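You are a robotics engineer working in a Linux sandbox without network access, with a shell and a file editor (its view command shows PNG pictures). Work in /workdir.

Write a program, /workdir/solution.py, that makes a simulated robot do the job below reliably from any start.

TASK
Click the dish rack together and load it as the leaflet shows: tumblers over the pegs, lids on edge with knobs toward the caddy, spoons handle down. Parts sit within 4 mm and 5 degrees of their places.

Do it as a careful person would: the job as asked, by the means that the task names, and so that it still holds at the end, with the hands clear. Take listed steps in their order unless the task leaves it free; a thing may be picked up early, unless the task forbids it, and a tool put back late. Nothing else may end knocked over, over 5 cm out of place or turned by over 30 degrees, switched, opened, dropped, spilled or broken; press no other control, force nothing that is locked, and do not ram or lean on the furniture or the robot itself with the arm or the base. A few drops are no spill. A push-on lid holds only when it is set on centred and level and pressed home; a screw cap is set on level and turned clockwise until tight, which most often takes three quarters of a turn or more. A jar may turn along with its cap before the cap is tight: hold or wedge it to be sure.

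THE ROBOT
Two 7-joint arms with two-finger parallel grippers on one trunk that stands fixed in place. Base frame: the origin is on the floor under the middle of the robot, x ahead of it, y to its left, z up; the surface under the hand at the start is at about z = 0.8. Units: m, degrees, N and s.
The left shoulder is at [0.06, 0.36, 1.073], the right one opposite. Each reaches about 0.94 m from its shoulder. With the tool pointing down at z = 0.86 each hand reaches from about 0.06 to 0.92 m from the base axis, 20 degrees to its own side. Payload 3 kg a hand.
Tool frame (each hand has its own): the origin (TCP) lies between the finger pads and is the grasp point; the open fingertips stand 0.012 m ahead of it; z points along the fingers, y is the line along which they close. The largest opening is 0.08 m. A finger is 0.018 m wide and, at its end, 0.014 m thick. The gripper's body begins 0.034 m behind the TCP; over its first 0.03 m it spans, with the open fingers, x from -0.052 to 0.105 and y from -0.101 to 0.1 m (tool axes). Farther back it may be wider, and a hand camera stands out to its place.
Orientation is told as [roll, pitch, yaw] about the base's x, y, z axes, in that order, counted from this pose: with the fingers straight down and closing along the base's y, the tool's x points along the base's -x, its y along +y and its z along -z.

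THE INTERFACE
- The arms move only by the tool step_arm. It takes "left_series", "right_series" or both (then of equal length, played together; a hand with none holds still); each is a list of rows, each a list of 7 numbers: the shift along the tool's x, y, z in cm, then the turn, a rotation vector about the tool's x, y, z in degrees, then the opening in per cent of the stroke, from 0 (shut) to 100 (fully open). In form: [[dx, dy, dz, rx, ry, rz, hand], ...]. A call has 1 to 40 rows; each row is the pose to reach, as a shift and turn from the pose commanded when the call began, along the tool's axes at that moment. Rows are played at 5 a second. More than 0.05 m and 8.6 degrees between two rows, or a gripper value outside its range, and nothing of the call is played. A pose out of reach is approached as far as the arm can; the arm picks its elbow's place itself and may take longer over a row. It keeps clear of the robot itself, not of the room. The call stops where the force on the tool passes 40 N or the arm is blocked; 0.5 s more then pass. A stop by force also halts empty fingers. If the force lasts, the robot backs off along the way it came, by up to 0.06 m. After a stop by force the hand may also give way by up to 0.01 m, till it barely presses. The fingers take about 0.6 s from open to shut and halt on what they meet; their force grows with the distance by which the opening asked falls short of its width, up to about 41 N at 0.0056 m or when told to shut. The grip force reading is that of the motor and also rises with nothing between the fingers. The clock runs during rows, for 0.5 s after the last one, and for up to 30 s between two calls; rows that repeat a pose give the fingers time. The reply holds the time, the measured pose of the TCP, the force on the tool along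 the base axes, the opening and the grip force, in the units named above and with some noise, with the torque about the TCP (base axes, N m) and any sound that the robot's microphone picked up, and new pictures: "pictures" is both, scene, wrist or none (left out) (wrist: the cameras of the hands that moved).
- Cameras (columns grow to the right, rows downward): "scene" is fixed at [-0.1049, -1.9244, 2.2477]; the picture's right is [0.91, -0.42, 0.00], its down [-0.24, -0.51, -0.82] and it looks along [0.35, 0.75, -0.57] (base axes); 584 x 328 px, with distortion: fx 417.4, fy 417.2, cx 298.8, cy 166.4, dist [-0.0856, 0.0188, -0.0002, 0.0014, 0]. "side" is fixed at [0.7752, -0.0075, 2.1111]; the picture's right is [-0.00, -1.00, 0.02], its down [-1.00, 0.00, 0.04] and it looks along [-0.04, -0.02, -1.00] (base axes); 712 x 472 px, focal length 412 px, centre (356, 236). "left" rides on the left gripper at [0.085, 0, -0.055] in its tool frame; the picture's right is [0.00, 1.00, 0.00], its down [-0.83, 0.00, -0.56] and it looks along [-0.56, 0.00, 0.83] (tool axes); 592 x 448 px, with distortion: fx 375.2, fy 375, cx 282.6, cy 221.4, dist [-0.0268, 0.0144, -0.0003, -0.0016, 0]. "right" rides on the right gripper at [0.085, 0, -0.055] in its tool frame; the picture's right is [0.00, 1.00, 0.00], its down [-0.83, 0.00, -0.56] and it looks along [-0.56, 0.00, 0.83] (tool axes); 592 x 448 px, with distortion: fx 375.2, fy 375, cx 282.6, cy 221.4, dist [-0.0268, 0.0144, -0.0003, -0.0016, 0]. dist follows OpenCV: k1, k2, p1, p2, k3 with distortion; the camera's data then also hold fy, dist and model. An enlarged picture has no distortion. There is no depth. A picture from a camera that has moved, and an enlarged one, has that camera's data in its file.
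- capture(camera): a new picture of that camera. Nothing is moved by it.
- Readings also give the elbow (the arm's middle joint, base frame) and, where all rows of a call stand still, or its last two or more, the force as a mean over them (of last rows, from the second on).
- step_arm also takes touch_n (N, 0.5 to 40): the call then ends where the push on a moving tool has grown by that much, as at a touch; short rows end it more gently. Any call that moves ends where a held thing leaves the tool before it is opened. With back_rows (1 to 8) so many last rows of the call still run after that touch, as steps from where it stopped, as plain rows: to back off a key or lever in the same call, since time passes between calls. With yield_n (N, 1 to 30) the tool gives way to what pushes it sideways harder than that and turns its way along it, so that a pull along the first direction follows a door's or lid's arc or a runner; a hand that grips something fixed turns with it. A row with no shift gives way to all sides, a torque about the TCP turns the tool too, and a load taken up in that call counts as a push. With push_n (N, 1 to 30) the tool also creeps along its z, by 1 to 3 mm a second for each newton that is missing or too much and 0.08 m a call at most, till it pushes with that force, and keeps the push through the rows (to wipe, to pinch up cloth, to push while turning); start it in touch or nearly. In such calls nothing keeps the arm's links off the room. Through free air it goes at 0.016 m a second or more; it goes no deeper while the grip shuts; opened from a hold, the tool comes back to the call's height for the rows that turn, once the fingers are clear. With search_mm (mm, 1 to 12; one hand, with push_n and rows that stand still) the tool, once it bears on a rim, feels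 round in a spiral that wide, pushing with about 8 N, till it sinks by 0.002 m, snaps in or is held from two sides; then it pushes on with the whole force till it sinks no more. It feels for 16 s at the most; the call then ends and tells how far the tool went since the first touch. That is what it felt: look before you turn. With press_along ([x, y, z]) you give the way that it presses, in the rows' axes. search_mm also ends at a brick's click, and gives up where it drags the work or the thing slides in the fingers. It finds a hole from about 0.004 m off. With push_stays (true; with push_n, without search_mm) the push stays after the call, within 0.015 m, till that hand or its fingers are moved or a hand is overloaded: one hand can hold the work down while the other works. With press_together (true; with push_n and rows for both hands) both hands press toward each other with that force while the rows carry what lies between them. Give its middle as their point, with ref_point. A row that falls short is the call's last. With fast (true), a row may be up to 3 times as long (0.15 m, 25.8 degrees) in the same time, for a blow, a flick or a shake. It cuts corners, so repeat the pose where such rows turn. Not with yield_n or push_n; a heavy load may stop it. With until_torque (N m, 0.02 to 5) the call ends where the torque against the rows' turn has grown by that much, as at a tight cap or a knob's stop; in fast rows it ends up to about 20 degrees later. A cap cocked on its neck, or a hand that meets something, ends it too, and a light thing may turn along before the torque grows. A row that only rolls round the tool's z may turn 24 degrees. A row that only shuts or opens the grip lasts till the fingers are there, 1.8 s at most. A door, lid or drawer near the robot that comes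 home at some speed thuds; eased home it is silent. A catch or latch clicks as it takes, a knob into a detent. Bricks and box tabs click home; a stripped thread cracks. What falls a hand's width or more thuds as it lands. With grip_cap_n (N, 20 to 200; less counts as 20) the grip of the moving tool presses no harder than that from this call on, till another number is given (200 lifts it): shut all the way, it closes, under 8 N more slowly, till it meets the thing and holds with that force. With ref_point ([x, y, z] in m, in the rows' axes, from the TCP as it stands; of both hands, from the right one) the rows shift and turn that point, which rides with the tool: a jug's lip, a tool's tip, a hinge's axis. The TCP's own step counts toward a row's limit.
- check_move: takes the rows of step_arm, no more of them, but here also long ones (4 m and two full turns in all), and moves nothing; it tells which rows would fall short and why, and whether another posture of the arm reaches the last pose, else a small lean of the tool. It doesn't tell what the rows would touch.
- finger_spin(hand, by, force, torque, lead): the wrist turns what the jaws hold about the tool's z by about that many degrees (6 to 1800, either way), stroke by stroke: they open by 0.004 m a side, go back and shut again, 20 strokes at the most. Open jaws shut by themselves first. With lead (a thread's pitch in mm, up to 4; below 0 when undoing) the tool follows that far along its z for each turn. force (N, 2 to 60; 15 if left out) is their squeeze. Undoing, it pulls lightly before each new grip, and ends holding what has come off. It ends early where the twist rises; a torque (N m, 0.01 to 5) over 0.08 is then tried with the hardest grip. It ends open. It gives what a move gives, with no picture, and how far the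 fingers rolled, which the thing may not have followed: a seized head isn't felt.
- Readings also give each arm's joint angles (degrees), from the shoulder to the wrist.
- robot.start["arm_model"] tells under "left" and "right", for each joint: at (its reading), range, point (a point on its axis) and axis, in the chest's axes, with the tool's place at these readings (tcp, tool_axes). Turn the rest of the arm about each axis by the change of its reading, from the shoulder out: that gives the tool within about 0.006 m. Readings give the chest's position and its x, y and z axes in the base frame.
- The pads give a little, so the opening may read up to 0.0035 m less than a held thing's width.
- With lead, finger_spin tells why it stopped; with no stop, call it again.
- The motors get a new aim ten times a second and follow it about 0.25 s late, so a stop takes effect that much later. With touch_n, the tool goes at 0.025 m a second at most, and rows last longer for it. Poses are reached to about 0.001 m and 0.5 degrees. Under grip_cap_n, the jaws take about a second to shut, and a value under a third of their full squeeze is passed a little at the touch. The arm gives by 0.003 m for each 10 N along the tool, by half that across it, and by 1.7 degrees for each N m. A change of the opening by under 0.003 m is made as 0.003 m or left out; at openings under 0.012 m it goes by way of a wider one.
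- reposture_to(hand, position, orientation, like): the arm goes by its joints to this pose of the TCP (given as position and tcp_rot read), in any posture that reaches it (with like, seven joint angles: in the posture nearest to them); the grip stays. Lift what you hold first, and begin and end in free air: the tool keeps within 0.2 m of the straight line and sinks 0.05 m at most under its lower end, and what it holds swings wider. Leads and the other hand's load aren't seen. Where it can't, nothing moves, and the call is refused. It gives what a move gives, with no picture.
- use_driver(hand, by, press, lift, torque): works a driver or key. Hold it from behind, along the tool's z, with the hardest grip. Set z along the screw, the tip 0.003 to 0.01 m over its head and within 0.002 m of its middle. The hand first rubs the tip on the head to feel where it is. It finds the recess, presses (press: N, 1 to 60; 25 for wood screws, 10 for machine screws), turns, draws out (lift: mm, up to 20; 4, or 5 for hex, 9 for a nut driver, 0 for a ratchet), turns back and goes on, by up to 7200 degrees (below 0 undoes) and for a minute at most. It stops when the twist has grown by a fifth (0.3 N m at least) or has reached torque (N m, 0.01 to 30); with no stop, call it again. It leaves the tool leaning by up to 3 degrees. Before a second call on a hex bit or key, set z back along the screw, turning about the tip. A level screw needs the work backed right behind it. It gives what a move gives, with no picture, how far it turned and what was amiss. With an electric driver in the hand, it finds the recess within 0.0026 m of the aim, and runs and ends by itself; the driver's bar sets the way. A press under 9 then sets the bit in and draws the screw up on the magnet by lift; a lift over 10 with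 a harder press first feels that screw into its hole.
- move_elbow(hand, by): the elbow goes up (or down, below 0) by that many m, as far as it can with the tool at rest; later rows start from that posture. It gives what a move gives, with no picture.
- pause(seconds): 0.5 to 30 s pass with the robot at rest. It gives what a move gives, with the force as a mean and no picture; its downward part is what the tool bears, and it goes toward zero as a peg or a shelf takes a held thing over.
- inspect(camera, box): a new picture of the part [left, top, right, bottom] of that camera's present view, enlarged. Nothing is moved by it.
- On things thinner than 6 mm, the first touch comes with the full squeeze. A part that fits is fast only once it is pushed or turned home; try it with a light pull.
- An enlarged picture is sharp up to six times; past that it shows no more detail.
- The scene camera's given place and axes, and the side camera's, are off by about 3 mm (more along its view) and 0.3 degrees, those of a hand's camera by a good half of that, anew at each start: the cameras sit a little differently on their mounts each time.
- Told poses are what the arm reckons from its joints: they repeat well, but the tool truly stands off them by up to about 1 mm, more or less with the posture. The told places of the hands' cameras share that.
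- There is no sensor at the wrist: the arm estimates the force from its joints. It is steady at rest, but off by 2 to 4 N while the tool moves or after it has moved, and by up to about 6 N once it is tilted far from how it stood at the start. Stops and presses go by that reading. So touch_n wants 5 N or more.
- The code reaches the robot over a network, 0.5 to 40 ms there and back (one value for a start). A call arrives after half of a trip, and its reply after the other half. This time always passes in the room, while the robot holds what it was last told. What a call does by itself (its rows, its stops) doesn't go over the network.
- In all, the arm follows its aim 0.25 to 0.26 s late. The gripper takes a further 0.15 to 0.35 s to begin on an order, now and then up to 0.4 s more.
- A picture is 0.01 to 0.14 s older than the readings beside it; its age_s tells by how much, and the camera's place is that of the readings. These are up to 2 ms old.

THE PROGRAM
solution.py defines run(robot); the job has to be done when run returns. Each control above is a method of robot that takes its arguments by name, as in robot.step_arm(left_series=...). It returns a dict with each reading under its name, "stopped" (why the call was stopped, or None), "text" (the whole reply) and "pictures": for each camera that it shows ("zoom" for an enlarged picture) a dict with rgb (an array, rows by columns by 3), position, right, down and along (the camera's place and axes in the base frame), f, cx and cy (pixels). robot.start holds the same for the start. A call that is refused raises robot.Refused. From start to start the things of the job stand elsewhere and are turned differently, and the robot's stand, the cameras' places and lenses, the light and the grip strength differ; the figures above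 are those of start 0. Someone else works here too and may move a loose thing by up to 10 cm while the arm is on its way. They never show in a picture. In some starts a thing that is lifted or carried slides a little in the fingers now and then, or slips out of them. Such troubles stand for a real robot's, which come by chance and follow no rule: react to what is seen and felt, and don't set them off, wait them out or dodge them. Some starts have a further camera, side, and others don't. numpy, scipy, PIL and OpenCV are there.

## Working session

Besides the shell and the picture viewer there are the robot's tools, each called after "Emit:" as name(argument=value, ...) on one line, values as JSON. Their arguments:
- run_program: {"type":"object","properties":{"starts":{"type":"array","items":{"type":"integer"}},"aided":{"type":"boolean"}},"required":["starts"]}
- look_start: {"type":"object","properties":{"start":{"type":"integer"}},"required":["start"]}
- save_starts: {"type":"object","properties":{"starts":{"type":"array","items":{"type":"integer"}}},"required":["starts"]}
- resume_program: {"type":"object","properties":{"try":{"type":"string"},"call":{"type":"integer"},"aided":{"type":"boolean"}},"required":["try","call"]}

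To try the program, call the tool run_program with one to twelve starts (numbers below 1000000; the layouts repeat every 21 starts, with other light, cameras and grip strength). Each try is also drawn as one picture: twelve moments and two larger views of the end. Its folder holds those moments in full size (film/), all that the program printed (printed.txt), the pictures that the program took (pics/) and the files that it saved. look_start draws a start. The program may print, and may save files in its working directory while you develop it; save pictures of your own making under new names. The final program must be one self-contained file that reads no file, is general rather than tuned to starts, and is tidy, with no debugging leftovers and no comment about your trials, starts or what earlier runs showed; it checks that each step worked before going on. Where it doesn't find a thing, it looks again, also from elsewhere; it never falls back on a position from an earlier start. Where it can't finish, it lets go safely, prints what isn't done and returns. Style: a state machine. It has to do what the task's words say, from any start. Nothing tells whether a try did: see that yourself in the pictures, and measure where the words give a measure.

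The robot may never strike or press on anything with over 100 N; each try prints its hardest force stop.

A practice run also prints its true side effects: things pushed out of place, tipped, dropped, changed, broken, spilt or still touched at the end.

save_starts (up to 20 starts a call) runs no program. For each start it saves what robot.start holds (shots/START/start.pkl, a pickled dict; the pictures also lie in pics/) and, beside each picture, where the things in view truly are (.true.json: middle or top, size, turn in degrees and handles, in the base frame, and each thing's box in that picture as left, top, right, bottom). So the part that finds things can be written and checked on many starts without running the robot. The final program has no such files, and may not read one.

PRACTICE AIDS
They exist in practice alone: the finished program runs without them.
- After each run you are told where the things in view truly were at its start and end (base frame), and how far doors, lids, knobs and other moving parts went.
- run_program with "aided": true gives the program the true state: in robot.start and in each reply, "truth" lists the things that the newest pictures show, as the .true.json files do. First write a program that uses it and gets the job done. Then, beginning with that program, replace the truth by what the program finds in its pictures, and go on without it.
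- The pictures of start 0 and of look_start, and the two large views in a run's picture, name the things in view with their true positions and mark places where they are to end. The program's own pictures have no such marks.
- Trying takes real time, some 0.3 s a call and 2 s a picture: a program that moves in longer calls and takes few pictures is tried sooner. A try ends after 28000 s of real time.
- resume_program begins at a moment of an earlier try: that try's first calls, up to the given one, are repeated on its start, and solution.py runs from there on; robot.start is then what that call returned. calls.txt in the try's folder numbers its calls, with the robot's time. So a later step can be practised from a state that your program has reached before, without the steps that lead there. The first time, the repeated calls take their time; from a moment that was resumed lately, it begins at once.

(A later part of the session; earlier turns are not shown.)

```bash
cd /workdir; sed -n 420,624p src/50_job.py; cat /tmp/full1.txt
```

```text
    def release(self):
        """Let go and draw the hand back."""
        move, arm = self.move, self.move.arm
        arm.set_jaws(move.leave.grip.opening)
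        if move.leave.heave.any():
            arm.nudge(-move.leave.heave, pace=0.012)
        arm.nudge(move.leave.way, pace=0.025)
        arm.set_jaws(0.08)
        return self.choose if self.in_doubt else self.check

    def check(self):
        """See where the thing has come to rest, and count the seat as filled if it is there."""
        arm, seat, thing = self.move.arm, self.seat, self.move.thing
        if self.bound_for_rack:
            self.match([arm.look(), arm.other.look()], [seat.T @ lean for lean in seat.leans],
                       STANDING_SLACK if seat.kind is TUMBLER else SEATED_SLACK)
            if seat.takes(thing):
                seat.thing = thing
        else:
            self.locate(LYING_SLACK)
            if not self.parks:
                seat.thing, thing.T = thing, thing.T @ pose(rz=180 * (thing.T[0, 0] < 0))
        return self.choose

    def recover(self):
        """Back the hand out of what went wrong; what it still holds is put down or, failing that, tried again."""
        self.in_doubt = True
        if self.move:
            move, arm = self.move, self.move.arm
            self.last_seen = move.thing.middle[:2]
            if self.seat.clicked:
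                self.seat.thing, move.thing.T, arm.load = move.thing, self.seat.T, None
            if arm.load:
                if move.onward:
                    arm.other.set_jaws(move.onward.grip.opening)
                    arm.other.back_out(0.06)
                arm.back_out(arm.load.kind.lift)
                arm.other.travel(arm.other.home)
                if spot := refuge(self.cell, move):
                    self.move, self.parks = replace(move, end=spot.start, leave=spot.take, onward=None), True
                self.in_doubt, self.jams = bool(spot), 0
                return self.carry
            arm.set_jaws(max(move.take.grip.opening, arm.opening))
            arm.back_out(0.1)
        return self.choose

    def finish(self):
        """Lower what is still held till it rests, let go, and take both hands away."""
        for arm in sorted(self.cell.arms, key=lambda arm: arm.T[2, 3]):
            if arm.load:
                for _ in range(4):
                    if arm.nudge((0, 0, -0.15), touch_n=7)["stopped"]:
                        break
                arm.load = None
                arm.set_jaws(self.move.grip.opening)
                arm.back_out(0.1)
            arm.travel(arm.home)

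    # -- helpers of the states

    @property
    def seat(self):
        """The first empty seat."""
        return next((seat for seat in self.seats if not seat.thing), None)

    @property
    def rack(self):
        return [seat.thing for seat in self.seats if seat.thing]

    @property
    def bound_for_rack(self):
        return self.seat.carrier and not self.parks

    @property
    def goal(self):
        """Where the load is to go; after a jam, a little to one side."""
        return shifted(self.seat.T @ self.entry, GROPES[self.jams])

    def find(self, kind):
        return [thing for thing in self.cell.things if thing.kind is kind]

    def loose(self, kind):
        return [thing for thing in self.find(kind) if thing not in self.rack]

    def missing(self, kind):
        return sum(seat.kind is kind for seat in self.seats) - len(self.find(kind))

    def turn(self, thing):
        """A fallen thing comes last, when it has most room round it, but first if it lies in or by the rack."""
        return thing.fallen * (-1 if set(self.cell.touching(thing, 0.03)) & set(self.rack) else 1)

    def in_the_way(self, thing, goal):
        """Whether another loose thing lies where this one is to go."""
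        there = set(self.cell.touching(Thing(thing.kind, goal))) - {thing, *self.rack}
        return any(other.fallen for other in there if other.kind.grips)

    def shift_rack(self, move):
        for thing in self.rack:
            thing.T = move @ thing.T

    def landmarks(self):
        """The things by which the seat is told."""
        further = {TUMBLER: PANEL, BASKET: PANEL, SPOON: BASKET}.get(self.seat.kind)
        return [self.seat.carrier.thing] + [thing for thing in self.rack if thing.kind is further]

    def tour(self):
        """Pictures of the whole table, taken from above all that may stand on it."""
        cell, seat, known = self.cell, self.seat, self.cell.things
        for arm in sorted(cell.arms, key=lambda arm: arm.T[2, 3]):
            arm.travel(arm.home)
        cell.things = [Thing(UNSEEN, pose(z=TABLE)), *self.rack, *([Thing(seat.kind, seat.T)] if seat.carrier else [])]
        try:
            return [view for arm in cell.arms for view in self.sweep(arm)]
        finally:
            cell.things = known

    def sweep(self, arm):
        """One hand's pictures of its half of the table and of where a thing was lost, from new sides each time."""
        arm.set_jaws(0.08)
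        swing = (0, 25, -25)[self.surveys % 3]
        closer = [] if self.last_seen is None else [(self.last_seen, 0.4, azimuth, 68, 0) for azimuth in (-50, 50)]
        for spot, distance, azimuth, elevation, roll in SURVEY[arm.side] + closer:
            stances = [(distance + more, azimuth + swing, elevation, roll + turn, abs(turn) / 30 + 10 * more)
                       for turn in (0, -30, 30, -60, 60) for more in (0, 0.06, 0.12)]
            q = arm.viewpoint((*spot, ground(self.rack, np.array(spot)) if spot is self.last_seen else TABLE), stances)
            if q is not None:
                arm.travel(q)
                yield arm.look()
        arm.travel(arm.home)

    def search_seat(self, scan):
        """A thing that was lost over its seat may have ended in it after all."""
        seat = self.seat
        if self.last_seen is None or norm(self.last_seen - seat.T[:2, 3]) > 0.12:
            return
        things = [Thing(seat.kind, seat.T @ lean) for lean in seat.leans]
        matches = [fit(scan.views, [Guess([thing], ASLANT_SLACK)], scan.known, reach=0.01)[0] for thing in things]
        thing, match = max(zip(things, matches), key=lambda pair: pair[1].support)
        if match.support > 0.5:
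            thing.T = match.move @ thing.T
            scan.explain(thing)
            if seat.takes(thing):
                seat.thing = thing

    def post_watcher(self, target, points=()):
        """Send the free hand to where it sees the thing of the move, and these points, from another side."""
        arm, thing = self.move.arm, self.move.thing
        skin = carry(thing.T, thing.kind.solid.skin)
        points = np.array([*points, *skin[::max(len(skin) // 40, 1)]]) + (0, 0, 0.003)
        reach = 0.3 + norm(thing.kind.solid.high - thing.kind.solid.low) / 4
        stances = np.array([(reach + more, azimuth, elevation, 0, 6 * more) for more in (0, 0.1)
                            for azimuth in range(-120, 121, 20) for elevation in (20, 35, 50)], float)
        rays = np.array([pose(ry=90 + elevation, rz=azimuth)[:3, 2] for _, azimuth, elevation, _, _ in stances])
        own = unit(target - (arm.T @ CAMERA)[:3, 3])
        stances[:, 4] += 2 * (rays @ own) ** 2 - 10 * arm.sight(target - stances[:, :1] * rays, points)
        q = arm.other.viewpoint(target, stances)
        if q is not None:
            arm.other.travel(q)

    def locate(self, slack):
        """Find the thing of the move anew from the hand over it and, if that leaves a doubt, from the other hand."""
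        arm, thing = self.move.arm, self.move.thing
        views = [arm.look()]
        match = settle(views, thing, self.cell.things, slack)
        if match.support > 0.2 and match.weakest < 0.33:
            self.post_watcher(thing.middle)
            match = settle(views + [arm.other.look()], thing, self.cell.things, slack, views[0])
            arm.other.travel(arm.other.home)
        if match.weakest < 0.22:
            raise Trouble(f"the {thing.kind.name} is no longer where it was")
        thing.T = match.move @ thing.T

    def match(self, views, poses, slack, frame=None):
        """Fit the thing of the move, trying these poses in turn, and with it the rack if it is bound there."""
        thing, tries = self.move.thing, []
        others = [other for other in self.cell.things if other is not thing]
        rack = [Guess(self.landmarks(), RACK_SLACK)] if self.bound_for_rack else []

        def attempt(T):
            found, *marks = fit(views, [Guess([Thing(thing.kind, T)], slack, frame), *rack], others, views[0])
            T = found.move @ T
            merit = found.support + sum(mark.support for mark in marks) / 3 - apart(poses[0], T)[1] / 100
            tries.append((-merit, len(tries), T, found.support, marks))
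            return found.support > 0.8

        if not any(attempt(T) for T in poses):
            attempt(min(tries)[2])
        *_, T, support, marks = min(tries)
        if support < 0.3:
            raise Trouble(f"the {thing.kind.name} isn't seen where it should be")
        thing.T = T
        for mark in marks:
            if mark.support < 0.28:
                raise Trouble("the rack is no longer where it was")
            self.shift_rack(mark.move)

    def measure(self, views, slack=HELD_SLACK):
        """Find how the load sits in the hand, however it has slid."""
        arm = self.move.arm
        self.match(views, [arm.T @ pose(ry=slide) @ arm.held for slide in (0, -5, 5, -10, 10)], slack, arm.T)
        arm.held = inv(arm.T) @ arm.load.T


def run(robot):
    Job(robot).run()
200 217s bask 0.89,0.29,-20 cad 0.65,0.41,122 | base:r/2@0.76,-0.11,180 pane:l/3 pane:r/1 tumb:r/3 tumb:r/2 tumb:r/2 tumb:r/2 tumb:r/1 tumb:r/2 bask:l/2 larg:r/2 larg:r/2 smal:r/4 smal:r/4 caddP:l/3@0.49,0.12,-90 cadd:r/1 spoo:r/7 spoo:r/7 spoo:r/7 spoo:r/7 spoo:r/7
201 172s bask 0.90,0.37,-139 cad 0.64,0.49,46 | base:r/6@0.79,-0.07,180 pane:l/3 pane:r/1 tumb:r/4 tumb:r/3 tumb:r/3 tumb:r/3 tumb:r/1 tumb:r/2 baskP:l/5@0.84,0.32,90 bask:l/2 larg:r/4 larg:r/2 smal:r/5 smal:r/4 caddP:l/4@0.64,0.12,90 cadd:r/3 spoo:r/8 spoo:r/7 spoo:r/6 spoo:r/7 spoo:r/7
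202 101s bask 0.87,0.38,-109 cad 0.50,0.52,151 | base:r/3@0.76,-0.03,180 pane:l/3 pane:r/1 tumb:r/4 tumb:l/2 tumb:r/3 tumb:l/3 tumb:r/1 tumb:r/2 baskP:l/4@0.81,0.37,-90 bask:l/3 larg:r/3 larg:r/2 smal:r/4 smal:r/4 cadd:l/6 spoo:r/7 spoo:r/6 spoo:r/6 spoo:r/7 spoo:r/7
203 121s bask 0.94,0.33,-161 cad 0.65,0.43,138 | base:r/3@0.76,-0.10,180 pane:l/2 pane:r/1 tumb:r/3 tumb:r/2 tumb:r/2 tumb:r/2 tumb:r/1 tumb:r/2 baskPH:l/8@0.72,-0.13,91 larg:r/3 larg:r/2 smal:r/4 smal:r/3 caddP:l/3@0.49,0.17,-90 cadd:r/1 spoo:r/7 spoo:r/7 spoo:r/7 spoo:r/6 spoo:r/7
204 89s bask 0.88,0.22,87 cad 0.46,0.38,152 | base:r/3@0.77,-0.09,-176 pane:l/2 pane:r/1 tumb:r/3 tumb:r/3 tumb:r/3 tumb:r/2 tumb:r/1 tumb:r/2 baskP:l/4@0.84,0.35,90 bask:l/1 larg:r/2 larg:r/2 smal:r/4 smal:r/4 cadd:r/3 spoo:r/9 spoo:r/7 spoo:r/6 spoo:r/7 spoo:r/7
205 95s bask 0.94,0.31,-173 cad 0.54,0.45,16 | base:r/2@0.77,-0.10,180 pane:l/3 pane:r/2 tumb:r/3 tumb:r/3 tumb:r/3 tumb:r/3 tumb:r/1 tumb:r/2 baskP:l/6@0.89,0.35,90 bask:l/2 larg:r/3 larg:r/2 smal:r/4 smal:r/4 caddP:l/3@0.56,0.15,0 cadd:r/1 spoo:r/9 spoo:r/6 spoo:r/7 spoo:r/6 spoo:r/7
206 75s bask 0.83,0.35,-1 cad 0.46,0.44,37 | base:r/1@0.76,-0.10,180 pane:l/3 pane:r/1 tumb:r/3 tumb:r/2 tumb:r/3 tumb:r/3 tumb:r/1 tumb:r/2 bask:l/1 larg:r/3 larg:r/2 smal:r/4 smal:r/4 cadd:r/6 spoo:r/7 spoo:r/6 spoo:r/6 spoo:r/7 spoo:r/7
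207 110s bask 0.93,0.36,66 cad 0.66,0.41,54 | base:r/1@0.77,-0.10,180 pane:l/3 pane:r/1 tumb:r/3 tumb:r/3 tumb:r/3 tumb:r/3 tumb:r/1 tumb:r/2 bask:l/2 larg:r/3 larg:r/3 smal:r/4 smal:r/4 caddP:l/3@0.59,0.12,-150 cadd:r/1 spoo:r/8 spoo:r/6 spoo:r/7 spoo:r/7 spoo:r/7
208 81s bask 0.88,0.41,172 cad 0.60,0.49,28 | base:r/5@0.78,-0.07,180 pane:l/3 pane:r/2 tumb:r/4 tumb:r/3 tumb:r/3 tumb:r/3 tumb:r/1 tumb:r/2 baskP:l/4@0.86,0.37,90 bask:l/2 larg:r/3 larg:r/2 smal:r/4 smal:r/4 caddP:l/3@0.51,0.22,120 cadd:r/2 spoo:r/8 spoo:r/6 spoo:r/6 spoo:r/7 spoo:r/6
209 87s bask 0.87,0.38,-139 cad 0.52,0.43,3 | base:r/3@0.76,-0.10,180 pane:l/2 pane:r/2 tumb:r/3 tumb:r/2 tumb:r/3 tumb:r/3 tumb:r/1 tumb:r/2 baskP:l/5@0.89,0.35,90 bask:l/2 larg:r/3 larg:r/2 smal:r/4 smal:r/4 caddP:l/3@0.49,0.17,90 cadd:r/1 spoo:r/7 spoo:r/6 spoo:r/6 spoo:r/7 spoo:r/7
```

```bash
cd /workdir; cat src/40_arm.py
```

```text
# ---------------------------------------------------------------- planning and moving

class Cell:
    """The robot, its latest readings, what is known to stand on the table, and tool poses where a grasp has failed."""

    def __init__(self, robot):
        self.robot = robot
        self.reading = robot.start
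        self.things, self.snags = [], []
        self.arms = [Arm(self, side) for side in ("left", "right")]

    def call(self, control, **arguments):
        """Use a control of the robot and keep track of the load."""
        self.reading = getattr(self.robot, control)(**arguments)
        for arm in self.arms:
            if arm.load:
                arm.load.T = arm.T @ arm.held
                if arm.width < arm.grip.width / 2 - 0.001 or "left the tool" in (self.reading.get("stopped") or ""):
                    name, arm.load = arm.load.kind.name, None
                    raise Trouble(f"the {name} has left the hand")
        return self.reading

    def gaps(self, centres, radii, skip=(), floor=True):
        """The smallest gap to the room and its things, for each set of balls."""
        gap = np.minimum(LEFT_WALL - centres[..., 1], BACK_WALL - centres[..., 0])
        if floor:
            gap = np.minimum(gap, centres[..., 2] - TABLE)
        within, points = np.max(radii) + 0.04, centres.reshape(-1, 3)
        low, high = points.min(0, initial=9) - within, points.max(0, initial=-9) + within
        for thing in self.things:
            corners = carry(thing.T, thing.kind.solid.corners)
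            if thing not in skip and (corners.max(0) > low).all() and (corners.min(0) < high).all():
                gap = np.minimum(gap, thing.kind.solid.distance(carry(inv(thing.T), centres), within))
        return np.minimum((gap - radii).min(-1), 0.04)

    def touching(self, thing, within=0.004):
        return [other for other in self.things if thing.touches(other, within)]

    def room(self, thing, places):
        """How far the thing would stay from all else and from the table's edge, standing at each place."""
        skin = carry(places, thing.kind.solid.skin)
        edge = np.minimum(skin[..., 0] - TABLE_FRONT, TABLE_LEFT - skin[..., 1]).min(-1)
        return np.minimum(self.gaps(skin, 0.0, [thing], floor=False), edge)


@dataclass
class Visit:
    """How the hand comes to a thing or leaves it.

    It holds the grip or scoop that is used, the heave, the straight way of the empty hand from there to its hover,
    and the hover postures without and with load.
    """
    grip: Grip
    heave: np.ndarray
    way: np.ndarray
    q_empty: np.ndarray
    q_loaded: np.ndarray


class Arm:
    def __init__(self, cell, side):
        start = cell.robot.start
        chest = pose(*start["chest position"])
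        chest[:3, :3] = np.array(start["chest axes"]).T
        self.cell, self.side = cell, side
        self.chain = Chain(start["arm_model"][side], chest)
        self.home = np.array([-24 if side == "left" else -40, -45, 0, 135, 0, 80, 0], float)
        self.opening = 0.08
        self.load = self.held = self.grip = None
        self.mount, self.table_tone = np.eye(4), np.zeros(3, np.float32)

    def read(self, name):
        return np.array(self.cell.reading[f"{self.side}_{name}"], float)

    @property
    def T(self):
        return pose(*self.read("position"), *self.read("tcp_rot")) @ pose(ry=180)

    @property
    def q(self):
        return self.read("joint angles")

    @property
    def width(self):
        return float(self.read("grip_width"))

    @property
    def other(self):
        return next(arm for arm in self.cell.arms if arm is not self)

    def body(self, q):
        """Balls that fill the arm in these postures."""
        hand, links = hand_balls(self.chain.forward(q)[0], self.width), self.chain.link_balls(q)
        return np.concatenate([hand[0], links[0]], 1), np.r_[hand[1], links[1]]

    def gaps(self, q):
        """How far the arm and its load stay from everything, the other arm included, in each posture."""
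        centres, radii = self.body(q)
        if self.load:
            skin = carry(self.chain.forward(q)[0] @ self.held, self.load.kind.solid.skin)
            centres, radii = np.concatenate([centres, skin], 1), np.r_[radii, np.zeros(skin.shape[1])]
        theirs, sizes = (part[..., 2 * len(FINGER)::2, :] if part.ndim == 3 else part[2 * len(FINGER)::2]
                         for part in self.other.body(self.other.q))
        between = cdist(centres.reshape(-1, 3), theirs[0]) - sizes
        between = (between.min(1).reshape(len(centres), -1) - radii).min(1) - 0.02
        return np.minimum(self.cell.gaps(centres, radii, skip=[self.load]), between)

    # -- choosing grips

    def visits(self, thing, grips, places):
        """Costs and visits for every grip at every place of the thing, which may rub on what it touches there."""
        cell, solid, lift = self.cell, thing.kind.solid, thing.kind.lift
        touching = cell.touching(Thing(thing.kind, places[0]))
        costs, found = np.full((len(grips), len(places)), np.inf), np.full((len(grips), len(places)), None)
        owners, catches = zip(*((g, catch) for g, grip in enumerate(grips) for catch in (grip, *grip.scoops)))
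        c, p = np.indices((len(catches), len(places))).reshape(2, -1)
        contact = places[p] @ np.array([catch.T for catch in catches])[c]
        opening = np.array([catch.opening for catch in catches])[c]
        heave = np.einsum("nij,nj->ni", places[p, :3, :3], np.array([catch.heave for catch in catches])[c])
        wrist = contact[:, :3, 3] - 0.21 * contact[:, :3, 2]
        live = np.flatnonzero((norm(wrist - self.chain.shoulder, axis=1) < 0.82) & (contact[:, 2, 2] < 0.1)
                              & (heave[:, 2] >= 0.4 * norm(heave, axis=1)))

        def hand_gap(way):
            gap = np.full(len(live), np.inf)
            for share in (0, 0.15, 0.35, 0.65, 1):
                k = np.flatnonzero(gap > 0.001)
                centres, radii = hand_balls(shifted(contact[live[k]], share * way[k]), opening[live[k]])
                own = solid.distance(carry(inv(places[p[live[k]]]), centres), 0.06) - radii
                gap[k] = np.minimum(gap[k], np.where(own.min(1) > 0, cell.gaps(centres, radii, [thing]), -1))
            return gap

        ways = thing.kind.hover * np.stack([np.tile((0, 0, 1), (len(live), 1)), -contact[live, :3, 2]])
        gaps = np.stack([hand_gap(way) for way in ways])
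        pick = (gaps[1] > gaps[0] + 0.001).astype(int), np.arange(len(live))
        clear = gaps[pick] > 0.001
        if not clear.any():
            return costs, found
        way, gap = ways[pick][clear], gaps[pick][clear]
        c, p, contact, heave = (array[live[clear]] for array in (c, p, contact, heave))
        squares = [grips[owners[n]] for n in c]
        q, cost = self.chain.postures(contact)
        links = cell.gaps(*self.chain.link_balls(q.reshape(-1, 7)), [thing]).reshape(cost.shape)
        cost = cost + np.where(links > 0.005, np.exp(-links / 0.015), np.inf)
        q, cost, ends = q[np.arange(len(q)), cost.argmin(1)], cost.min(1), []
        for offset in (way, heave + (0, 0, lift)):
            end = q
            for share in (0.5, 1):
                end, extra = self.chain.solve(shifted(contact, share * offset), end)
                cost = cost + 0.15 * extra
            ends.append(end)
        for share in (0.2, 0.6, 1):
            hand = raised(shifted(contact, heave), share * lift)
            gap = np.minimum(gap, cell.gaps(*hand_balls(hand, [grip.width for grip in squares]), [thing]))
            skin = carry(hand @ inv([grip.T for grip in squares]), solid.skin)
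            cost[cell.gaps(skin, 0.0, [thing, *touching], floor=False) < 0.001] = np.inf
        cost += np.where(gap > 0.001, 3 * np.exp(-gap / 0.005), np.inf) + [catches[n].cost / 2 for n in c]
        for snag in cell.snags:
            alike = (contact[:, :3, 1] @ snag[:3, 1]) ** 8
            cost += 3 * alike * np.exp(-norm(contact[:, :3, 3] - snag[:3, 3], axis=1) / 0.02)
        for k in np.argsort(-cost):
            costs[owners[c[k]], p[k]] = cost[k]
            found[owners[c[k]], p[k]] = Visit(catches[c[k]], heave[k], way[k], ends[0][k], ends[1][k])
        return costs, found

    def holds(self, thing, grip, contacts):
        """Costs and visits for the grip on a thing that is held in free air, with the tool at each of these poses."""
        ways = -thing.kind.hover * contacts[:, :3, 2]
        q, cost = self.chain.postures(contacts)
        q, cost = q[np.arange(len(q)), cost.argmin(1)], cost.min(1)
        back, extra = self.chain.solve(shifted(contacts, ways), q, steps=10)
        gap = np.minimum(*(self.cell.gaps(*self.body(posture), [thing]) for posture in (q, back)))
        return (np.where(gap > 0.025, cost + 0.3 * extra, np.inf),
                [Visit(grip, np.zeros(3), *visit) for visit in zip(ways, back, q)])

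    def fits(self, T):
        """Whether the hand has room at a nearby pose, and reaches it."""
        room = self.cell.gaps(*hand_balls(T[None], self.width), [self.load])[0]
        return room > -0.002 and np.isfinite(self.chain.solve(T[None], self.q[None], steps=10)[1][0])

    # -- moving

    def passable(self, a, b, margin):
        """Whether the joints can go straight from one posture to another; a coarse test comes first."""
        for count in (5, int(np.abs(b - a).max() / 2.5) + 4):
            q = np.linspace(a, b, count)
            tcp = self.chain.forward(q)[0][:, :3, 3]
            straight = np.linspace(tcp[0], tcp[-1], count)
            if norm(tcp - straight, axis=1).max() > 0.16 or tcp[:, 2].min() < straight[:, 2].min() - 0.04:
                return False
            gaps, away = self.gaps(q), norm(np.stack([q - a, q - b]), axis=2)
            if (gaps < np.minimum(margin, (gaps[[0, -1], None] - 0.002 + 0.0005 * away).min(0))).any():
                return False
        return True

    def waypoints(self, goal, seed):
        """Free postures for a way to the goal: shifted and turned by shares at several heights, and some at random."""
        shares = [(k / 4, k / 4) for k in range(5)] + [(0.5, 0), (1, 0), (1, 0.33), (1, 0.67), (0, 1)]
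        shift, turn, height = np.array([(*pair, z) for z in np.arange(0, 0.27, 0.044) for pair in shares]).T[..., None]
        q = self.q + turn * (goal - self.q)
        T = self.chain.forward(q)[0]
        up = np.einsum("nij,nj->ni", T[:, :3, :3], unit((1 - turn) * T[0, 2, :3] + turn * T[4, 2, :3]))
        T[:, :3, :3] = Rotation.from_rotvec(np.cross(up, (0, 0, 1))).as_matrix() @ T[:, :3, :3]
        pivots = carry(T, [carry(self.held, self.load.kind.solid.middle) if self.load else np.zeros(3)])[:, 0]
        T = shifted(T, (1 - shift) * pivots[0] + shift * pivots[4] + height * (0, 0, 1) - pivots)
        q = self.chain.solve(T, q, steps=12)[0]
        rng = np.random.default_rng(seed)
        scattered = rng.normal(rng.dirichlet(np.ones(3), 40) @ np.array([q[40], q[44], self.home]), 12)
        q = np.clip([*np.delete(q, (0, 4), 0), *scattered], self.chain.low + 4, self.chain.high - 4)
        return q[self.gaps(q) > 0.012]

    def route(self, goal, barred):
        """Postures to pass on the way to the goal, by a lazy search; a load is kept low and over the table."""
        if not barred and not self.load and self.passable(self.q, goal, 0.025):
            return [goal]
        nodes = np.array([self.q, goal, *self.waypoints(goal, len(barred))])
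        tcp = self.chain.forward(nodes)[0][:, :3, 3]
        risk = ((tcp[:, 2] - TABLE + 3 * np.maximum(0.5 - tcp[:, 0], 0)) / 0.12) ** 2 * bool(self.load)
        for margin in (0.012 if self.load else 0.025, 0.006):
            length = (cdist(nodes, nodes) + 20) * (1 + risk + risk[:, None])
            for a, b in barred:
                length[np.ix_(norm(nodes - a, axis=1) < 3, norm(nodes - b, axis=1) < 3)] = 0
            checked = set()
            for _ in range(600):
                before = dijkstra(length, indices=0, return_predecessors=True)[1]
                path = [1]
                while path[0] > 0:
                    path.insert(0, before[path[0]])
                if path[0] < 0:
                    break
                legs = [leg for leg in zip(path, path[1:]) if leg not in checked]
                blocked = next((leg for leg in legs if not self.passable(*nodes[list(leg)], margin)), None)
                if blocked is None:
                    return list(nodes[path[1:]])
                checked.update(legs[:legs.index(blocked)])
                length[blocked] = 0
        raise Trouble(f"the {self.side} arm finds no free way")

    def travel(self, goal):
        """Go to a posture through free air; if the robot refuses one way after another, the tool is led by rows."""
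        if self.gaps(goal)[0] < 0:
            raise Trouble(f"there is no room for the {self.side} arm")
        barred = []
        while np.abs(self.q - goal).max() > 0.5:
            by_rows = len(barred) > 3
            for q in self.route(goal, [] if by_rows else barred):
                T = self.chain.forward(q)[0][0]
                try:
                    stopped = self.cell.call("reposture_to", hand=self.side, position=T[:3, 3].tolist(),
                                             orientation=roll_pitch_yaw(T), like=q.tolist())["stopped"]
                except self.cell.robot.Refused:
                    if not by_rows:
                        barred.append((self.q, q))
                        break
                    stopped = self.trace(q)
                if stopped:
                    raise Trouble(f"the {self.side} arm was stopped: {stopped}")
            else:
                return

    def trace(self, goal):
        """Lead the tool along the way that it takes if the joints go straight to a posture; tells what stopped it."""
        stages = np.linspace(self.q, goal, int(np.abs(goal - self.q).sum() / 110) + 2)
        for a, b in zip(stages, stages[1:]):
            poses = self.chain.forward(np.linspace(a, b, 41))[0]
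            stopped = self.play([untwist(inv(poses[0]) @ T) for T in poses[1:]])["stopped"]
            if stopped or apart(self.T, poses[-1])[0] > 0.02:
                return stopped or "it fell short"
        return None

    def play(self, steps, **options):
        """Move through six-vectors, all counted in the tool's axes from the commanded pose."""
        rows = np.array([[*(100 * step[:3]), *np.degrees(step[3:]), 1250 * self.opening] for step in steps])
        return self.cell.call("step_arm", **{f"{self.side}_series": rows.tolist()}, pictures="none", **options)

    def step(self, step, pace=0.04, hold=0, **options):
        count = min(math.ceil(max(norm(step[:3]) / pace, norm(step[3:]) / (3 * pace), 1e-3)), 40 - hold)
        return self.play(np.outer(np.minimum(np.arange(1, count + hold + 1) / count, 1), step), **options)

    def line(self, target, **options):
        return self.step(untwist(inv(self.T) @ target), **options)

    def nudge(self, offset, **options):
        return self.step(np.r_[np.asarray(offset) @ self.T[:3, :3], 0, 0, 0], **options)

    def back_out(self, distance):
        """If the hand is close to something, draw it up or, where that is freer and it is empty, back."""
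        if self.gaps(self.q)[0] < 0.015:
            ways = distance * np.array([(0, 0, 1)] + ([] if self.load else [-self.T[:3, 2]]))
            room = [self.cell.gaps(*hand_balls(shifted(np.array([self.T] * 4), np.outer((0.1, 0.3, 0.6, 1), way)),
                                               self.width)).min() for way in ways]
            self.nudge(ways[np.argmax(room)], pace=0.02)

    def set_jaws(self, opening, **options):
        self.opening = opening
        return self.step(np.zeros(6), **options)

    # -- looking

    def look(self):
        picture = self.cell.robot.capture(camera=self.side)["pictures"][self.side]
        own, theirs = hand_balls(self.T, self.width), self.other.body(self.other.q)
        fingers = 2 * len(FINGER)
        return View(picture, self, (np.vstack([own[0][:fingers], theirs[0][0]]), np.r_[own[1][:fingers], theirs[1]]))

    def sight(self, eyes, points):
        """For each eye, the share of the points that are hidden neither by this arm nor by a thing."""
        centres, radii = self.body(self.q)
        shares = []
        for eye in eyes:
            rays, balls = points - eye, centres[0] - eye
            nearest = np.clip(rays @ balls.T / (rays * rays).sum(1, keepdims=True), 0, 1)[..., None] * rays[:, None]
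            seen = (norm(nearest - balls, axis=2) > radii).all(1)
            for thing in self.cell.things:
                seen[seen] = ~thing.hides(eye, points[seen])
            shares.append(seen.mean())
        return np.array(shares)

    def viewpoint(self, target, stances):
        """The best posture to look at a point from; stances are (distance, azimuth, elevation, roll, handicap)."""
        cameras = np.array([pose(*target, ry=90 + elevation, rz=azimuth) @ pose(z=-distance, rz=90 + roll)
                            for distance, azimuth, elevation, roll, _ in stances])
        q, cost = self.chain.postures(cameras @ inv(CAMERA))
        cost = (cost + np.array(stances)[:, 4:] + np.abs(q - self.q).max(-1) / 400).ravel()
        for k in np.argsort(cost)[:np.isfinite(cost).sum()]:
            if self.gaps(q.reshape(-1, 7)[k])[0] > 0.02:
                return q.reshape(-1, 7)[k]
        return None
```

```bash
cd /workdir; cat dev/seg.sh; cat dev/e31.py; cat dev/drop.py; cat dev/wrap.py; ls runs/044_start7; grep -n "no room" runs/044_start7/log.txt | head; bash dev/seg.sh 044_start7 120 160 200
```

```text
# seg.sh RUN a b
awk -v a="$2" -v b="$3" 'match($0,/#[0-9]+ /){n=substr($0,RSTART+1,RLENGTH-2)+0} n>=a && n<=b {print}' runs/$1/log.txt | cut -c1-${4:-200} | grep -v '^mat\['

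# force hand-overs of standing things, and the steep grips on the base
SKIP = lambda job: [f'tumbler {k}' for k in range(1, 7)]
STOP_SEAT = 'lid 1'
BASE.grips[:] = BASE.grips[10:]
_cheapest, _table = cheapest, by_way_of_table
def cheapest(cell, thing, grips, goals, handicap=None):
    if thing.kind is BASKET or thing.kind is PANEL and goals[0][1, 3] < -0.13: return None
    return _cheapest(cell, thing, grips, goals, handicap)
def by_way_of_table(cell, thing, goals): return None if thing.kind is BASKET else _table(cell, thing, goals)

# ---- practice only: let go of things in mid carry
DROPS = lambda rng: []      # seat names
STOP_AFTER = STOP_SEAT = None           # end the run after so many surveys
_carry, _survey, _choose = DevJob.carry, DevJob.survey, DevJob.choose
def carry_(s):
    if not hasattr(s, 'rng'):
        s.rng = np.random.default_rng(int(abs(s.start0['left_position'][0] * 1e4 + s.start0['right_position'][1] * 1e7)) + SEED)
        s.drops = list(DROPS(s.rng))
    if s.seat.name in s.drops and not s.in_doubt:
        s.drops.remove(s.seat.name)
        arm = s.move.arm; route = arm.route(s.move.leave.q_loaded, [])
        legs = np.array([norm(b - a) ** 0.5 for a, b in zip([arm.q] + route, route)])
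        at = s.rng.uniform(0.05, 0.85) * legs.sum(); k = int(np.searchsorted(np.cumsum(legs), at)); share = 1 - (np.cumsum(legs)[k] - at) / legs[k]
        for q in route[:k]:
            T = arm.chain.forward(q)[0][0]; s.cell.call('reposture_to', hand=arm.side, position=T[:3, 3].tolist(), orientation=roll_pitch_yaw(T), like=q.tolist())
        n = max(int(np.abs(route[k] - arm.q).max() / 8), 6); u = (1 - np.cos(np.pi * np.arange(1, n + 1) / n)) / 2
        Ts = arm.chain.forward(arm.q + u[:, None] * (route[k] - arm.q))[0]; T0 = arm.chain.forward(arm.q)[0][0]; rows = []
        for T, x in zip(Ts, u):
            d = untwist(inv(T0) @ T); rows.append([*(100 * d[:3]), *np.degrees(d[3:]), 0 if x < share else min(100, 1250 * (s.move.grip.width + 0.008))])
        rows = np.array(rows + rows[-1:] * 3).tolist()
        s.note('DROP', s.seat.name, f'leg {k + 1}/{len(route)} share {share:.2f}', R1(Ts[np.searchsorted(u, share)][:3, 3]))
        s.cell.call('step_arm', **{arm.side + '_series': rows}, fast=True, pictures='none')
        arm.nudge((0, 0, 0.05)); arm.load = None
        raise Trouble('dropped on purpose')
    return _carry(s)
carry_.__name__ = 'carry'; DevJob.carry = carry_
def choose_(s):
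    if STOP_AFTER and s.surveys >= STOP_AFTER or s.seat and s.seat.name == STOP_SEAT: s.save(); return None
    return _choose(s)
choose_.__name__ = 'choose'; DevJob.choose = choose_
def survey_(s):
    nxt = _survey(s)
    return s.choose if STOP_AFTER and s.surveys >= STOP_AFTER else nxt
survey_.__name__ = 'survey'; DevJob.survey = survey_
SEED = 0
SKIP = lambda job: ()
DevJob.seat = property(lambda s: next((x for x in s.seats if not x.thing and not (s.surveys and x.name in SKIP(s))), None))


# ================= development wrapper (not part of the final program)
import os as _os, pickle as _pickle, time as _time, zlib as _zlib, traceback as _tb
RESUME = THINGS = EXP = None
_os.makedirs('rec', exist_ok=True)
_log = open('log.txt', 'w')
def LOG(*a): _log.write(' '.join(str(x) for x in a) + '\n'); _log.flush()
def R1(v, k=1000): return '[' + ' '.join('%.1f' % (x * k) for x in v) + ']'
KINDS = {k.name: k for k in list(globals().values()) if isinstance(k, Kind)}
KINDS['mat with the leaflet behind it'] = MAT
class Spy:
    def __init__(s, robot): s._r = robot; s.start = robot.start; s.Refused = robot.Refused; s.n = 0; s.truth = []; s.t = 0
    def __getattr__(s, name):
        def f(**kw):
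            try: l = getattr(s._r, name)(**kw)
            except s.Refused as e:
                LOG('  REFUSED', name, str(e)[:300]); raise
            s.n += 1; s.t = l.get('time_s', s.t)
            if 'truth' in l and l.get('pictures'): s.truth = l['truth']
            h = kw.get('hand') or ('left' if 'left_series' in kw else 'right' if 'right_series' in kw else None)
            if h:
                extra = [x[:200] for x in l['text'].split('\n') if not x.startswith(('left_', 'right_', 'chest', 'time_s', 'pictures', 'left joints', 'right joints', 'stops so far', 'truth'))]
                LOG(f"  #{s.n} t={l['time_s']} {h[0]} {name[:4]} p={l[h+'_position']} r={l[h+'_tcp_rot']} F={l[h+'_force']} w={l[h+'_grip_width']}", *extra)
                if any('heard' in x and 'snap' not in x for x in extra): print(f'  #{s.n}', *[x[:40] for x in extra])
            return l
        return f
_look = Arm.look
def look(self):
    v = _look(self); v.n = self.cell.robot.n; v.truth = self.cell.robot.truth; v.tool = self.T; return v
Arm.look = look
def pack(v):
    d = dict(v.__dict__); d['arm'] = v.arm.side; d['tone'] = v.arm.table_tone; d['mount'] = v.arm.mount
    d['robot_depth'] = _zlib.compress(v.robot_depth.astype(np.float16).tobytes()); d['rgb'] = cv2.imencode('.png', v.rgb)[1]; return d
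_fit, _seen, TAG = fit, set(), ['']
def fit(views, guesses, others=(), exact=None, **kw):
    out = _fit(views, guesses, others, exact, **kw)
    if TAG[0] != 'survey':
        if views[0].n not in _seen:
            _seen.add(views[0].n)
            _pickle.dump(dict(views=[pack(v) for v in views], guesses=[([(t.kind.name, t.T) for t in g.things], g.slack, g.frame) for g in guesses],
                              others=[(t.kind.name, t.T) for t in others if all(t not in g.things for g in guesses)], exact=exact is not None),
                         open(f'rec/{views[0].n:04d}_{TAG[0]}_{guesses[0].things[0].kind.name.split()[-1]}.pkl', 'wb'))
        txt = []
        for g, m in zip(guesses, out):
            d = untwist(inv(g.frame) @ m.move @ g.frame); txt.append(f'{g.things[0].kind.name} {R1(d[:3])} {R1(d[3:], 57.3)} s={m.support:.2f} n={int(100*m.weakest)}')
        LOG(f'    fit@{views[0].n}', TAG[0], ' | '.join(txt))
    return out
_Scan = Scan
class Scan(_Scan):
    def __init__(s, views, *a, **k):
        _pickle.dump(dict(views=[pack(v) for v in views], guesses=[], others=[(t.kind.name, t.T) for t in a[0]], exact=False), open(f'rec/{views[0].n:04d}_survey.pkl', 'wb'))
        _Scan.__init__(s, views, *a, **k)
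class DevJob(Job):
    def note(s, *a): print(*a); LOG(*a)
    def save(s):
        c = s.cell
        _pickle.dump(dict(things=[(t.kind.name, t.T) for t in c.things], seats=[c.things.index(x.thing) if x.thing else None for x in s.seats],
                          arms=[(a.mount, a.table_tone, a.opening) for a in c.arms], start={k: v for k, v in s.start0.items() if k != 'pictures'}),
                     open(f'rec/state{c.robot.n:04d}.pkl', 'wb'))
for _name in [n for n, f in vars(Job).items() if callable(f) and n in 'survey choose approach grasp carry hand_over set_down align insert release check recover put_aside inspect finish'.split()]:
    def _wrap(name):
        def state(s):
            TAG[0] = name; LOG('STATE', name, s.seat.name if s.seat else '')
            if name == 'choose': s.save()
            t = _time.time()
            seat = s.seat
            try: nxt = getattr(Job, name)(s)
            except Trouble as e: LOG('TROUBLE', e); print(f'#{s.cell.robot.n}', s.seat.name if s.seat else '', end=' '); raise
            if name == 'survey': s.note('survey', s.surveys, 'missing', [k.name for k in SEARCH_ORDER if sum(t.kind is k for t in s.cell.things) < sum(x.kind is k for x in s.seats)]); LOG(*[f'{t.kind.name}{R1(t.middle)}{heading(t.T):.0f}' for t in s.cell.things])
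            if name == 'choose' and s.move and nxt == s.approach:
                m = s.move; s.head = f"#{s.cell.robot.n} {s.seat.name}{' HAND' if m.onward else ' PARK' if s.parks else ''} {m.arm.side[0]}{[g is m.grip for g in [*m.thing.kind.grips, *m.thing.kind.spares]].index(True)}/{m.cost:.0f}{' scoop%.0f' % apart(m.take.grip.T, m.grip.T)[1] if m.take.heave.any() else ''}"; (s.note if m.thing.fallen else LOG)(s.head, R1(m.thing.middle), R1(m.end[:3, 3]))
            if name == 'check':
                th = s.move.thing
                if seat.carrier and not s.parks:
                    d = carry(inv(seat.carrier.thing.T), th.middle) - carry(seat.offset, th.kind.solid.middle)
                    (LOG if seat.thing else s.note)(s.head, R1(d), '%.1f' % seat.miss(th)[1], '' if seat.thing else 'REJECTED')
                else: LOG(s.head, R1(th.middle[:2]), '%.0f' % heading(th.T))
            if name == 'insert' and nxt == s.align: s.note(f'#{s.cell.robot.n} jam', seat.name)
            return nxt
        state.__name__ = name
        return state
    setattr(DevJob, _name, _wrap(_name))
def run(robot):
    spy = Spy(robot); t0 = _time.time(); cv2.setNumThreads(1)
    try:
        import ctypes
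            for name in ('openblas_set_num_threads', 'openblas_set_num_threads64_', 'scipy_openblas_set_num_threads', 'scipy_openblas_set_num_threads64_'):
                if hasattr(ctypes.CDLL(lib), name): getattr(ctypes.CDLL(lib), name)(1); LOG('one thread', lib, _os.environ.get('OMP_NUM_THREADS'))
    except Exception as e: LOG('threads', e)
    if RESUME:
        d = _pickle.load(open(RESUME, 'rb')); spy.start = d['start']; spy.n = int(RESUME[-8:-4])
    job = DevJob(spy); job.start0 = spy.start
    if RESUME:
        c = job.cell; c.reading = robot.start; c.things = [Thing(KINDS[k], T) for k, T in d['things']]
        for x, k in zip(job.seats, d['seats']): x.thing = None if k is None else c.things[k]
        if not job.find(STAND): c.things.append(Thing(STAND, job.find(MAT)[0].T @ pose(0.29, 0.34)))
        for a, v in zip(c.arms, d['arms']): a.mount, a.table_tone, a.opening = v
        job.surveys = 1; first = job.survey
        def once(): del job.survey; return job.choose
        job.survey = once
    if THINGS:
        rack = [(x, x.thing) for x in job.seats if x.thing]; hold = job.find(HOLDER)
        c.things = [Thing(KINDS[k], T) for k, T in _pickle.load(open(THINGS, 'rb'))]
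        for x, old in rack: x.thing = min(job.find(old.kind), key=lambda t: norm(t.middle - old.middle))
    (EXP or DevJob.run)(job)
    print('calls', spy.n, 'sim', spy.t, 'real %.0f' % (_time.time() - t0))
calls.txt
film
film.png
log.txt
pics
printed.txt
rec
solution.py
185:TROUBLE there is no room for the right arm
261:TROUBLE there is no room for the right arm
334:TROUBLE there is no room for the right arm
408:TROUBLE there is no room for the right arm
482:TROUBLE there is no room for the right arm
557:TROUBLE there is no room for the right arm
631:TROUBLE there is no room for the right arm
  #120 t=186.6 r step p=[0.7939, -0.2562, 0.9475] r=[-0.1, -15.7, 7.9] F=[-3.7, -0.3, 5.5] w=0.01
  #121 t=187.5 r step p=[0.794, -0.2562, 0.9474] r=[-0.1, -15.7, 7.9] F=[-4.7, -0.5, 8.5] w=0.01
  #122 t=188.4 r step p=[0.7941, -0.2562, 0.9474] r=[-0.1, -15.7, 7.9] F=[-5.6, -0.5, 11.6] w=0.01
  #123 t=189.3 r step p=[0.7942, -0.2562, 0.9473] r=[-0.1, -15.7, 7.8] F=[-6.3, -0.7, 14.6] w=0.01
  #124 t=190.2 r step p=[0.7939, -0.2564, 0.9461] r=[-0.1, -15.9, 7.9] F=[-9.0, -1.1, 16.2] w=0.01 heard: snap
  #125 t=191.0 r step p=[0.7939, -0.2564, 0.9461] r=[-0.1, -15.9, 7.9] F=[-5.4, -0.3, 9.6] w=0.01
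STATE release end panel 2
  #126 t=192.5 r step p=[0.7938, -0.2564, 0.9461] r=[-0.1, -15.9, 7.9] F=[-1.3, 0.7, -1.0] w=0.034
  #127 t=193.8 r step p=[0.7945, -0.2555, 1.0399] r=[-0.5, -15.6, 8.0] F=[-1.7, 0.4, -1.1] w=0.034
  #128 t=195.5 r step p=[0.7945, -0.2555, 1.0398] r=[-0.5, -15.6, 8.0] F=[-1.5, 0.2, -0.6] w=0.0799
STATE check end panel 2
    fit@129 check panel [-0.9 1.0 -0.2] [1.3 0.3 0.2] s=0.68 n=59 | base [-0.0 -0.6 -0.7] [0.0 0.0 0.1] s=0.98 n=96
    fit@129 check panel [-0.1 0.0 -0.1] [0.1 0.0 0.0] s=0.66 n=60 | base [-0.0 -0.6 -0.7] [0.0 0.0 0.1] s=0.98 n=96
#130 basket HAND l9/16 [841.6 264.6 837.6] [736.9 257.5 1156.7]
STATE approach basket
  #131 t=205.1 r repo p=[0.3215, -0.5789, 1.2486] r=[0.0, -9.8, -39.9] F=[0.2, -1.4, 0.1] w=0.0799
  #132 t=209.0 l repo p=[0.8148, 0.3682, 0.9643] r=[0.1, 30.3, -165.7] F=[0.8, -2.0, -1.6] w=0.0799
    fit@133 approach basket [0.8 10.3 0.0] [-0.0 0.1 -2.7] s=0.58 n=26
    fit@133 approach basket [1.0 9.0 0.5] [1.3 0.4 -2.2] s=0.39 n=13
  #134 t=212.8 r repo p=[0.577, -0.0599, 1.2313] r=[-0.2, -18.0, 20.4] F=[-1.3, -1.0, -1.3] w=0.0799
  #135 t=214.4 r repo p=[0.6618, 0.1136, 1.0499] r=[0.0, -20.6, 40.0] F=[-1.1, 0.2, -1.1] w=0.0799
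    fit@133 approach basket [0.9 10.0 0.1] [-0.0 0.1 -2.6] s=0.64 n=51
    fit@133 approach basket [1.0 9.8 0.1] [0.0 0.1 -2.5] s=0.63 n=51
  #137 t=217.7 r repo p=[0.6402, -0.267, 1.1335] r=[-15.2, -6.3, 30.6] F=[-1.6, -0.3, -0.2] w=0.0799
  #138 t=220.4 r repo p=[0.3219, -0.5794, 1.2494] r=[0.1, -9.9, -40.1] F=[-2.7, 0.1, 0.4] w=0.0799
  #139 t=221.6 l step p=[0.8203, 0.3792, 0.8991] r=[-0.2, 29.8, -168.5] F=[1.8, -2.4, -1.8] w=0.0296
    fit@140 approach basket [-0.3 0.6 0.5] [-0.1 0.2 -0.2] s=0.78 n=56
    fit@140 approach basket [-0.3 0.6 1.1] [-0.3 0.3 -0.2] s=0.79 n=58
  #141 t=223.8 l step p=[0.8215, 0.3794, 0.8653] r=[0.3, 29.6, -168.2] F=[0.7, -2.0, -2.7] w=0.0296
STATE grasp basket
  #142 t=224.9 l step p=[0.821, 0.3799, 0.8647] r=[0.0, 29.5, -168.3] F=[0.2, -2.0, -1.5] w=0.0052
  #143 t=225.8 l step p=[0.8208, 0.3806, 0.8737] r=[-0.1, 29.9, -168.4] F=[0.4, -2.5, -6.0] w=0.0052
  #144 t=226.9 l step p=[0.8213, 0.3809, 0.9157] r=[0.4, 29.7, -168.2] F=[0.7, -2.3, -6.4] w=0.0052
STATE carry basket
  #145 t=227.9 l repo p=[0.8208, 0.3822, 0.9588] r=[0.4, 29.6, -168.2] F=[-0.3, -1.3, -6.5] w=0.0052
  REFUSED reposture_to it found no way there; nothing moved
  #146 t=229.1 l repo p=[0.8206, 0.3821, 1.0036] r=[0.4, 29.7, -168.2] F=[0.8, -2.3, -5.3] w=0.0052
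  REFUSED reposture_to it found no way there; nothing moved
  REFUSED reposture_to it found no way there; nothing moved
  #147 t=232.3 l repo p=[0.7373, 0.3658, 1.0854] r=[-6.4, -5.9, -51.1] F=[1.9, -2.3, -3.5] w=0.0052
  #148 t=235.7 l repo p=[0.7728, 0.252, 1.2766] r=[-46.3, 20.3, 63.5] F=[-1.0, -1.9, -3.7] w=0.0052
STATE hand_over basket
  #149 t=239.2 r repo p=[0.6637, -0.0164, 1.3294] r=[-0.2, -35.8, 80.0] F=[-3.2, -1.0, -1.8] w=0.0799
    fit@150 hand_over basket [1.8 1.1 0.7] [0.3 0.1 -0.1] s=0.85 n=81
TROUBLE there is no room for the right arm
STATE recover basket
  #152 t=240.8 r step p=[0.6637, -0.0169, 1.3294] r=[-0.2, -35.7, 79.9] F=[-2.9, -1.6, -2.1] w=0.0296
  #153 t=243.4 r repo p=[0.3216, -0.5792, 1.249] r=[0.0, -10.1, -40.1] F=[-0.3, -0.5, -0.7] w=0.0296
STATE carry basket
  #154 t=245.7 l repo p=[0.8391, 0.2553, 1.1719] r=[-46.0, 20.5, 64.0] F=[0.3, -2.7, -5.9] w=0.0052
  REFUSED reposture_to it found no way there; nothing moved
  REFUSED reposture_to it found no way there; nothing moved
  #155 t=250.3 l repo p=[0.7681, 0.3087, 1.0366] r=[13.7, -10.2, -77.6] F=[1.0, -2.6, -4.6] w=0.0052
  #156 t=252.7 l repo p=[0.8143, 0.3693, 1.0031] r=[-0.2, 30.7, -165.2] F=[1.4, -3.0, -5.0] w=0.0052
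  #157 t=254.4 l repo p=[0.8152, 0.3674, 0.9153] r=[0.1, 30.1, -165.4] F=[-0.2, -1.1, -4.5] w=0.0052
STATE set_down basket
    fit@158 set_down basket [-1.7 -0.1 -0.3] [0.1 -0.1 -0.0] s=0.74 n=66
    fit@158 set_down basket [-1.7 -0.1 -0.3] [0.1 4.9 -0.0] s=0.74 n=66
    fit@158 set_down basket [-1.7 -0.1 -0.3] [0.1 -5.1 -0.0] s=0.74 n=65
    fit@158 set_down basket [-1.7 -0.1 -0.3] [0.1 9.8 -0.0] s=0.74 n=66
    fit@158 set_down basket [-1.8 -0.1 -0.2] [0.1 -10.0 -0.0] s=0.76 n=67
    fit@158 set_down basket [0.1 -0.0 -0.1] [0.0 -0.1 0.0] s=0.74 n=66
  #159 t=256.1 l step p=[0.8205, 0.3817, 0.8895] r=[0.3, 29.6, -168.7] F=[0.8, -2.6, -5.2] w=0.0052
  #160 t=259.2 l step p=[0.821, 0.3807, 0.8646] r=[0.4, 29.3, -168.6] F=[-0.4, -2.3, -2.9] w=0.0052 stopped in row 10 (left hand): the force on the tool changed by as much as was asked; the commanded 
STATE release basket
```

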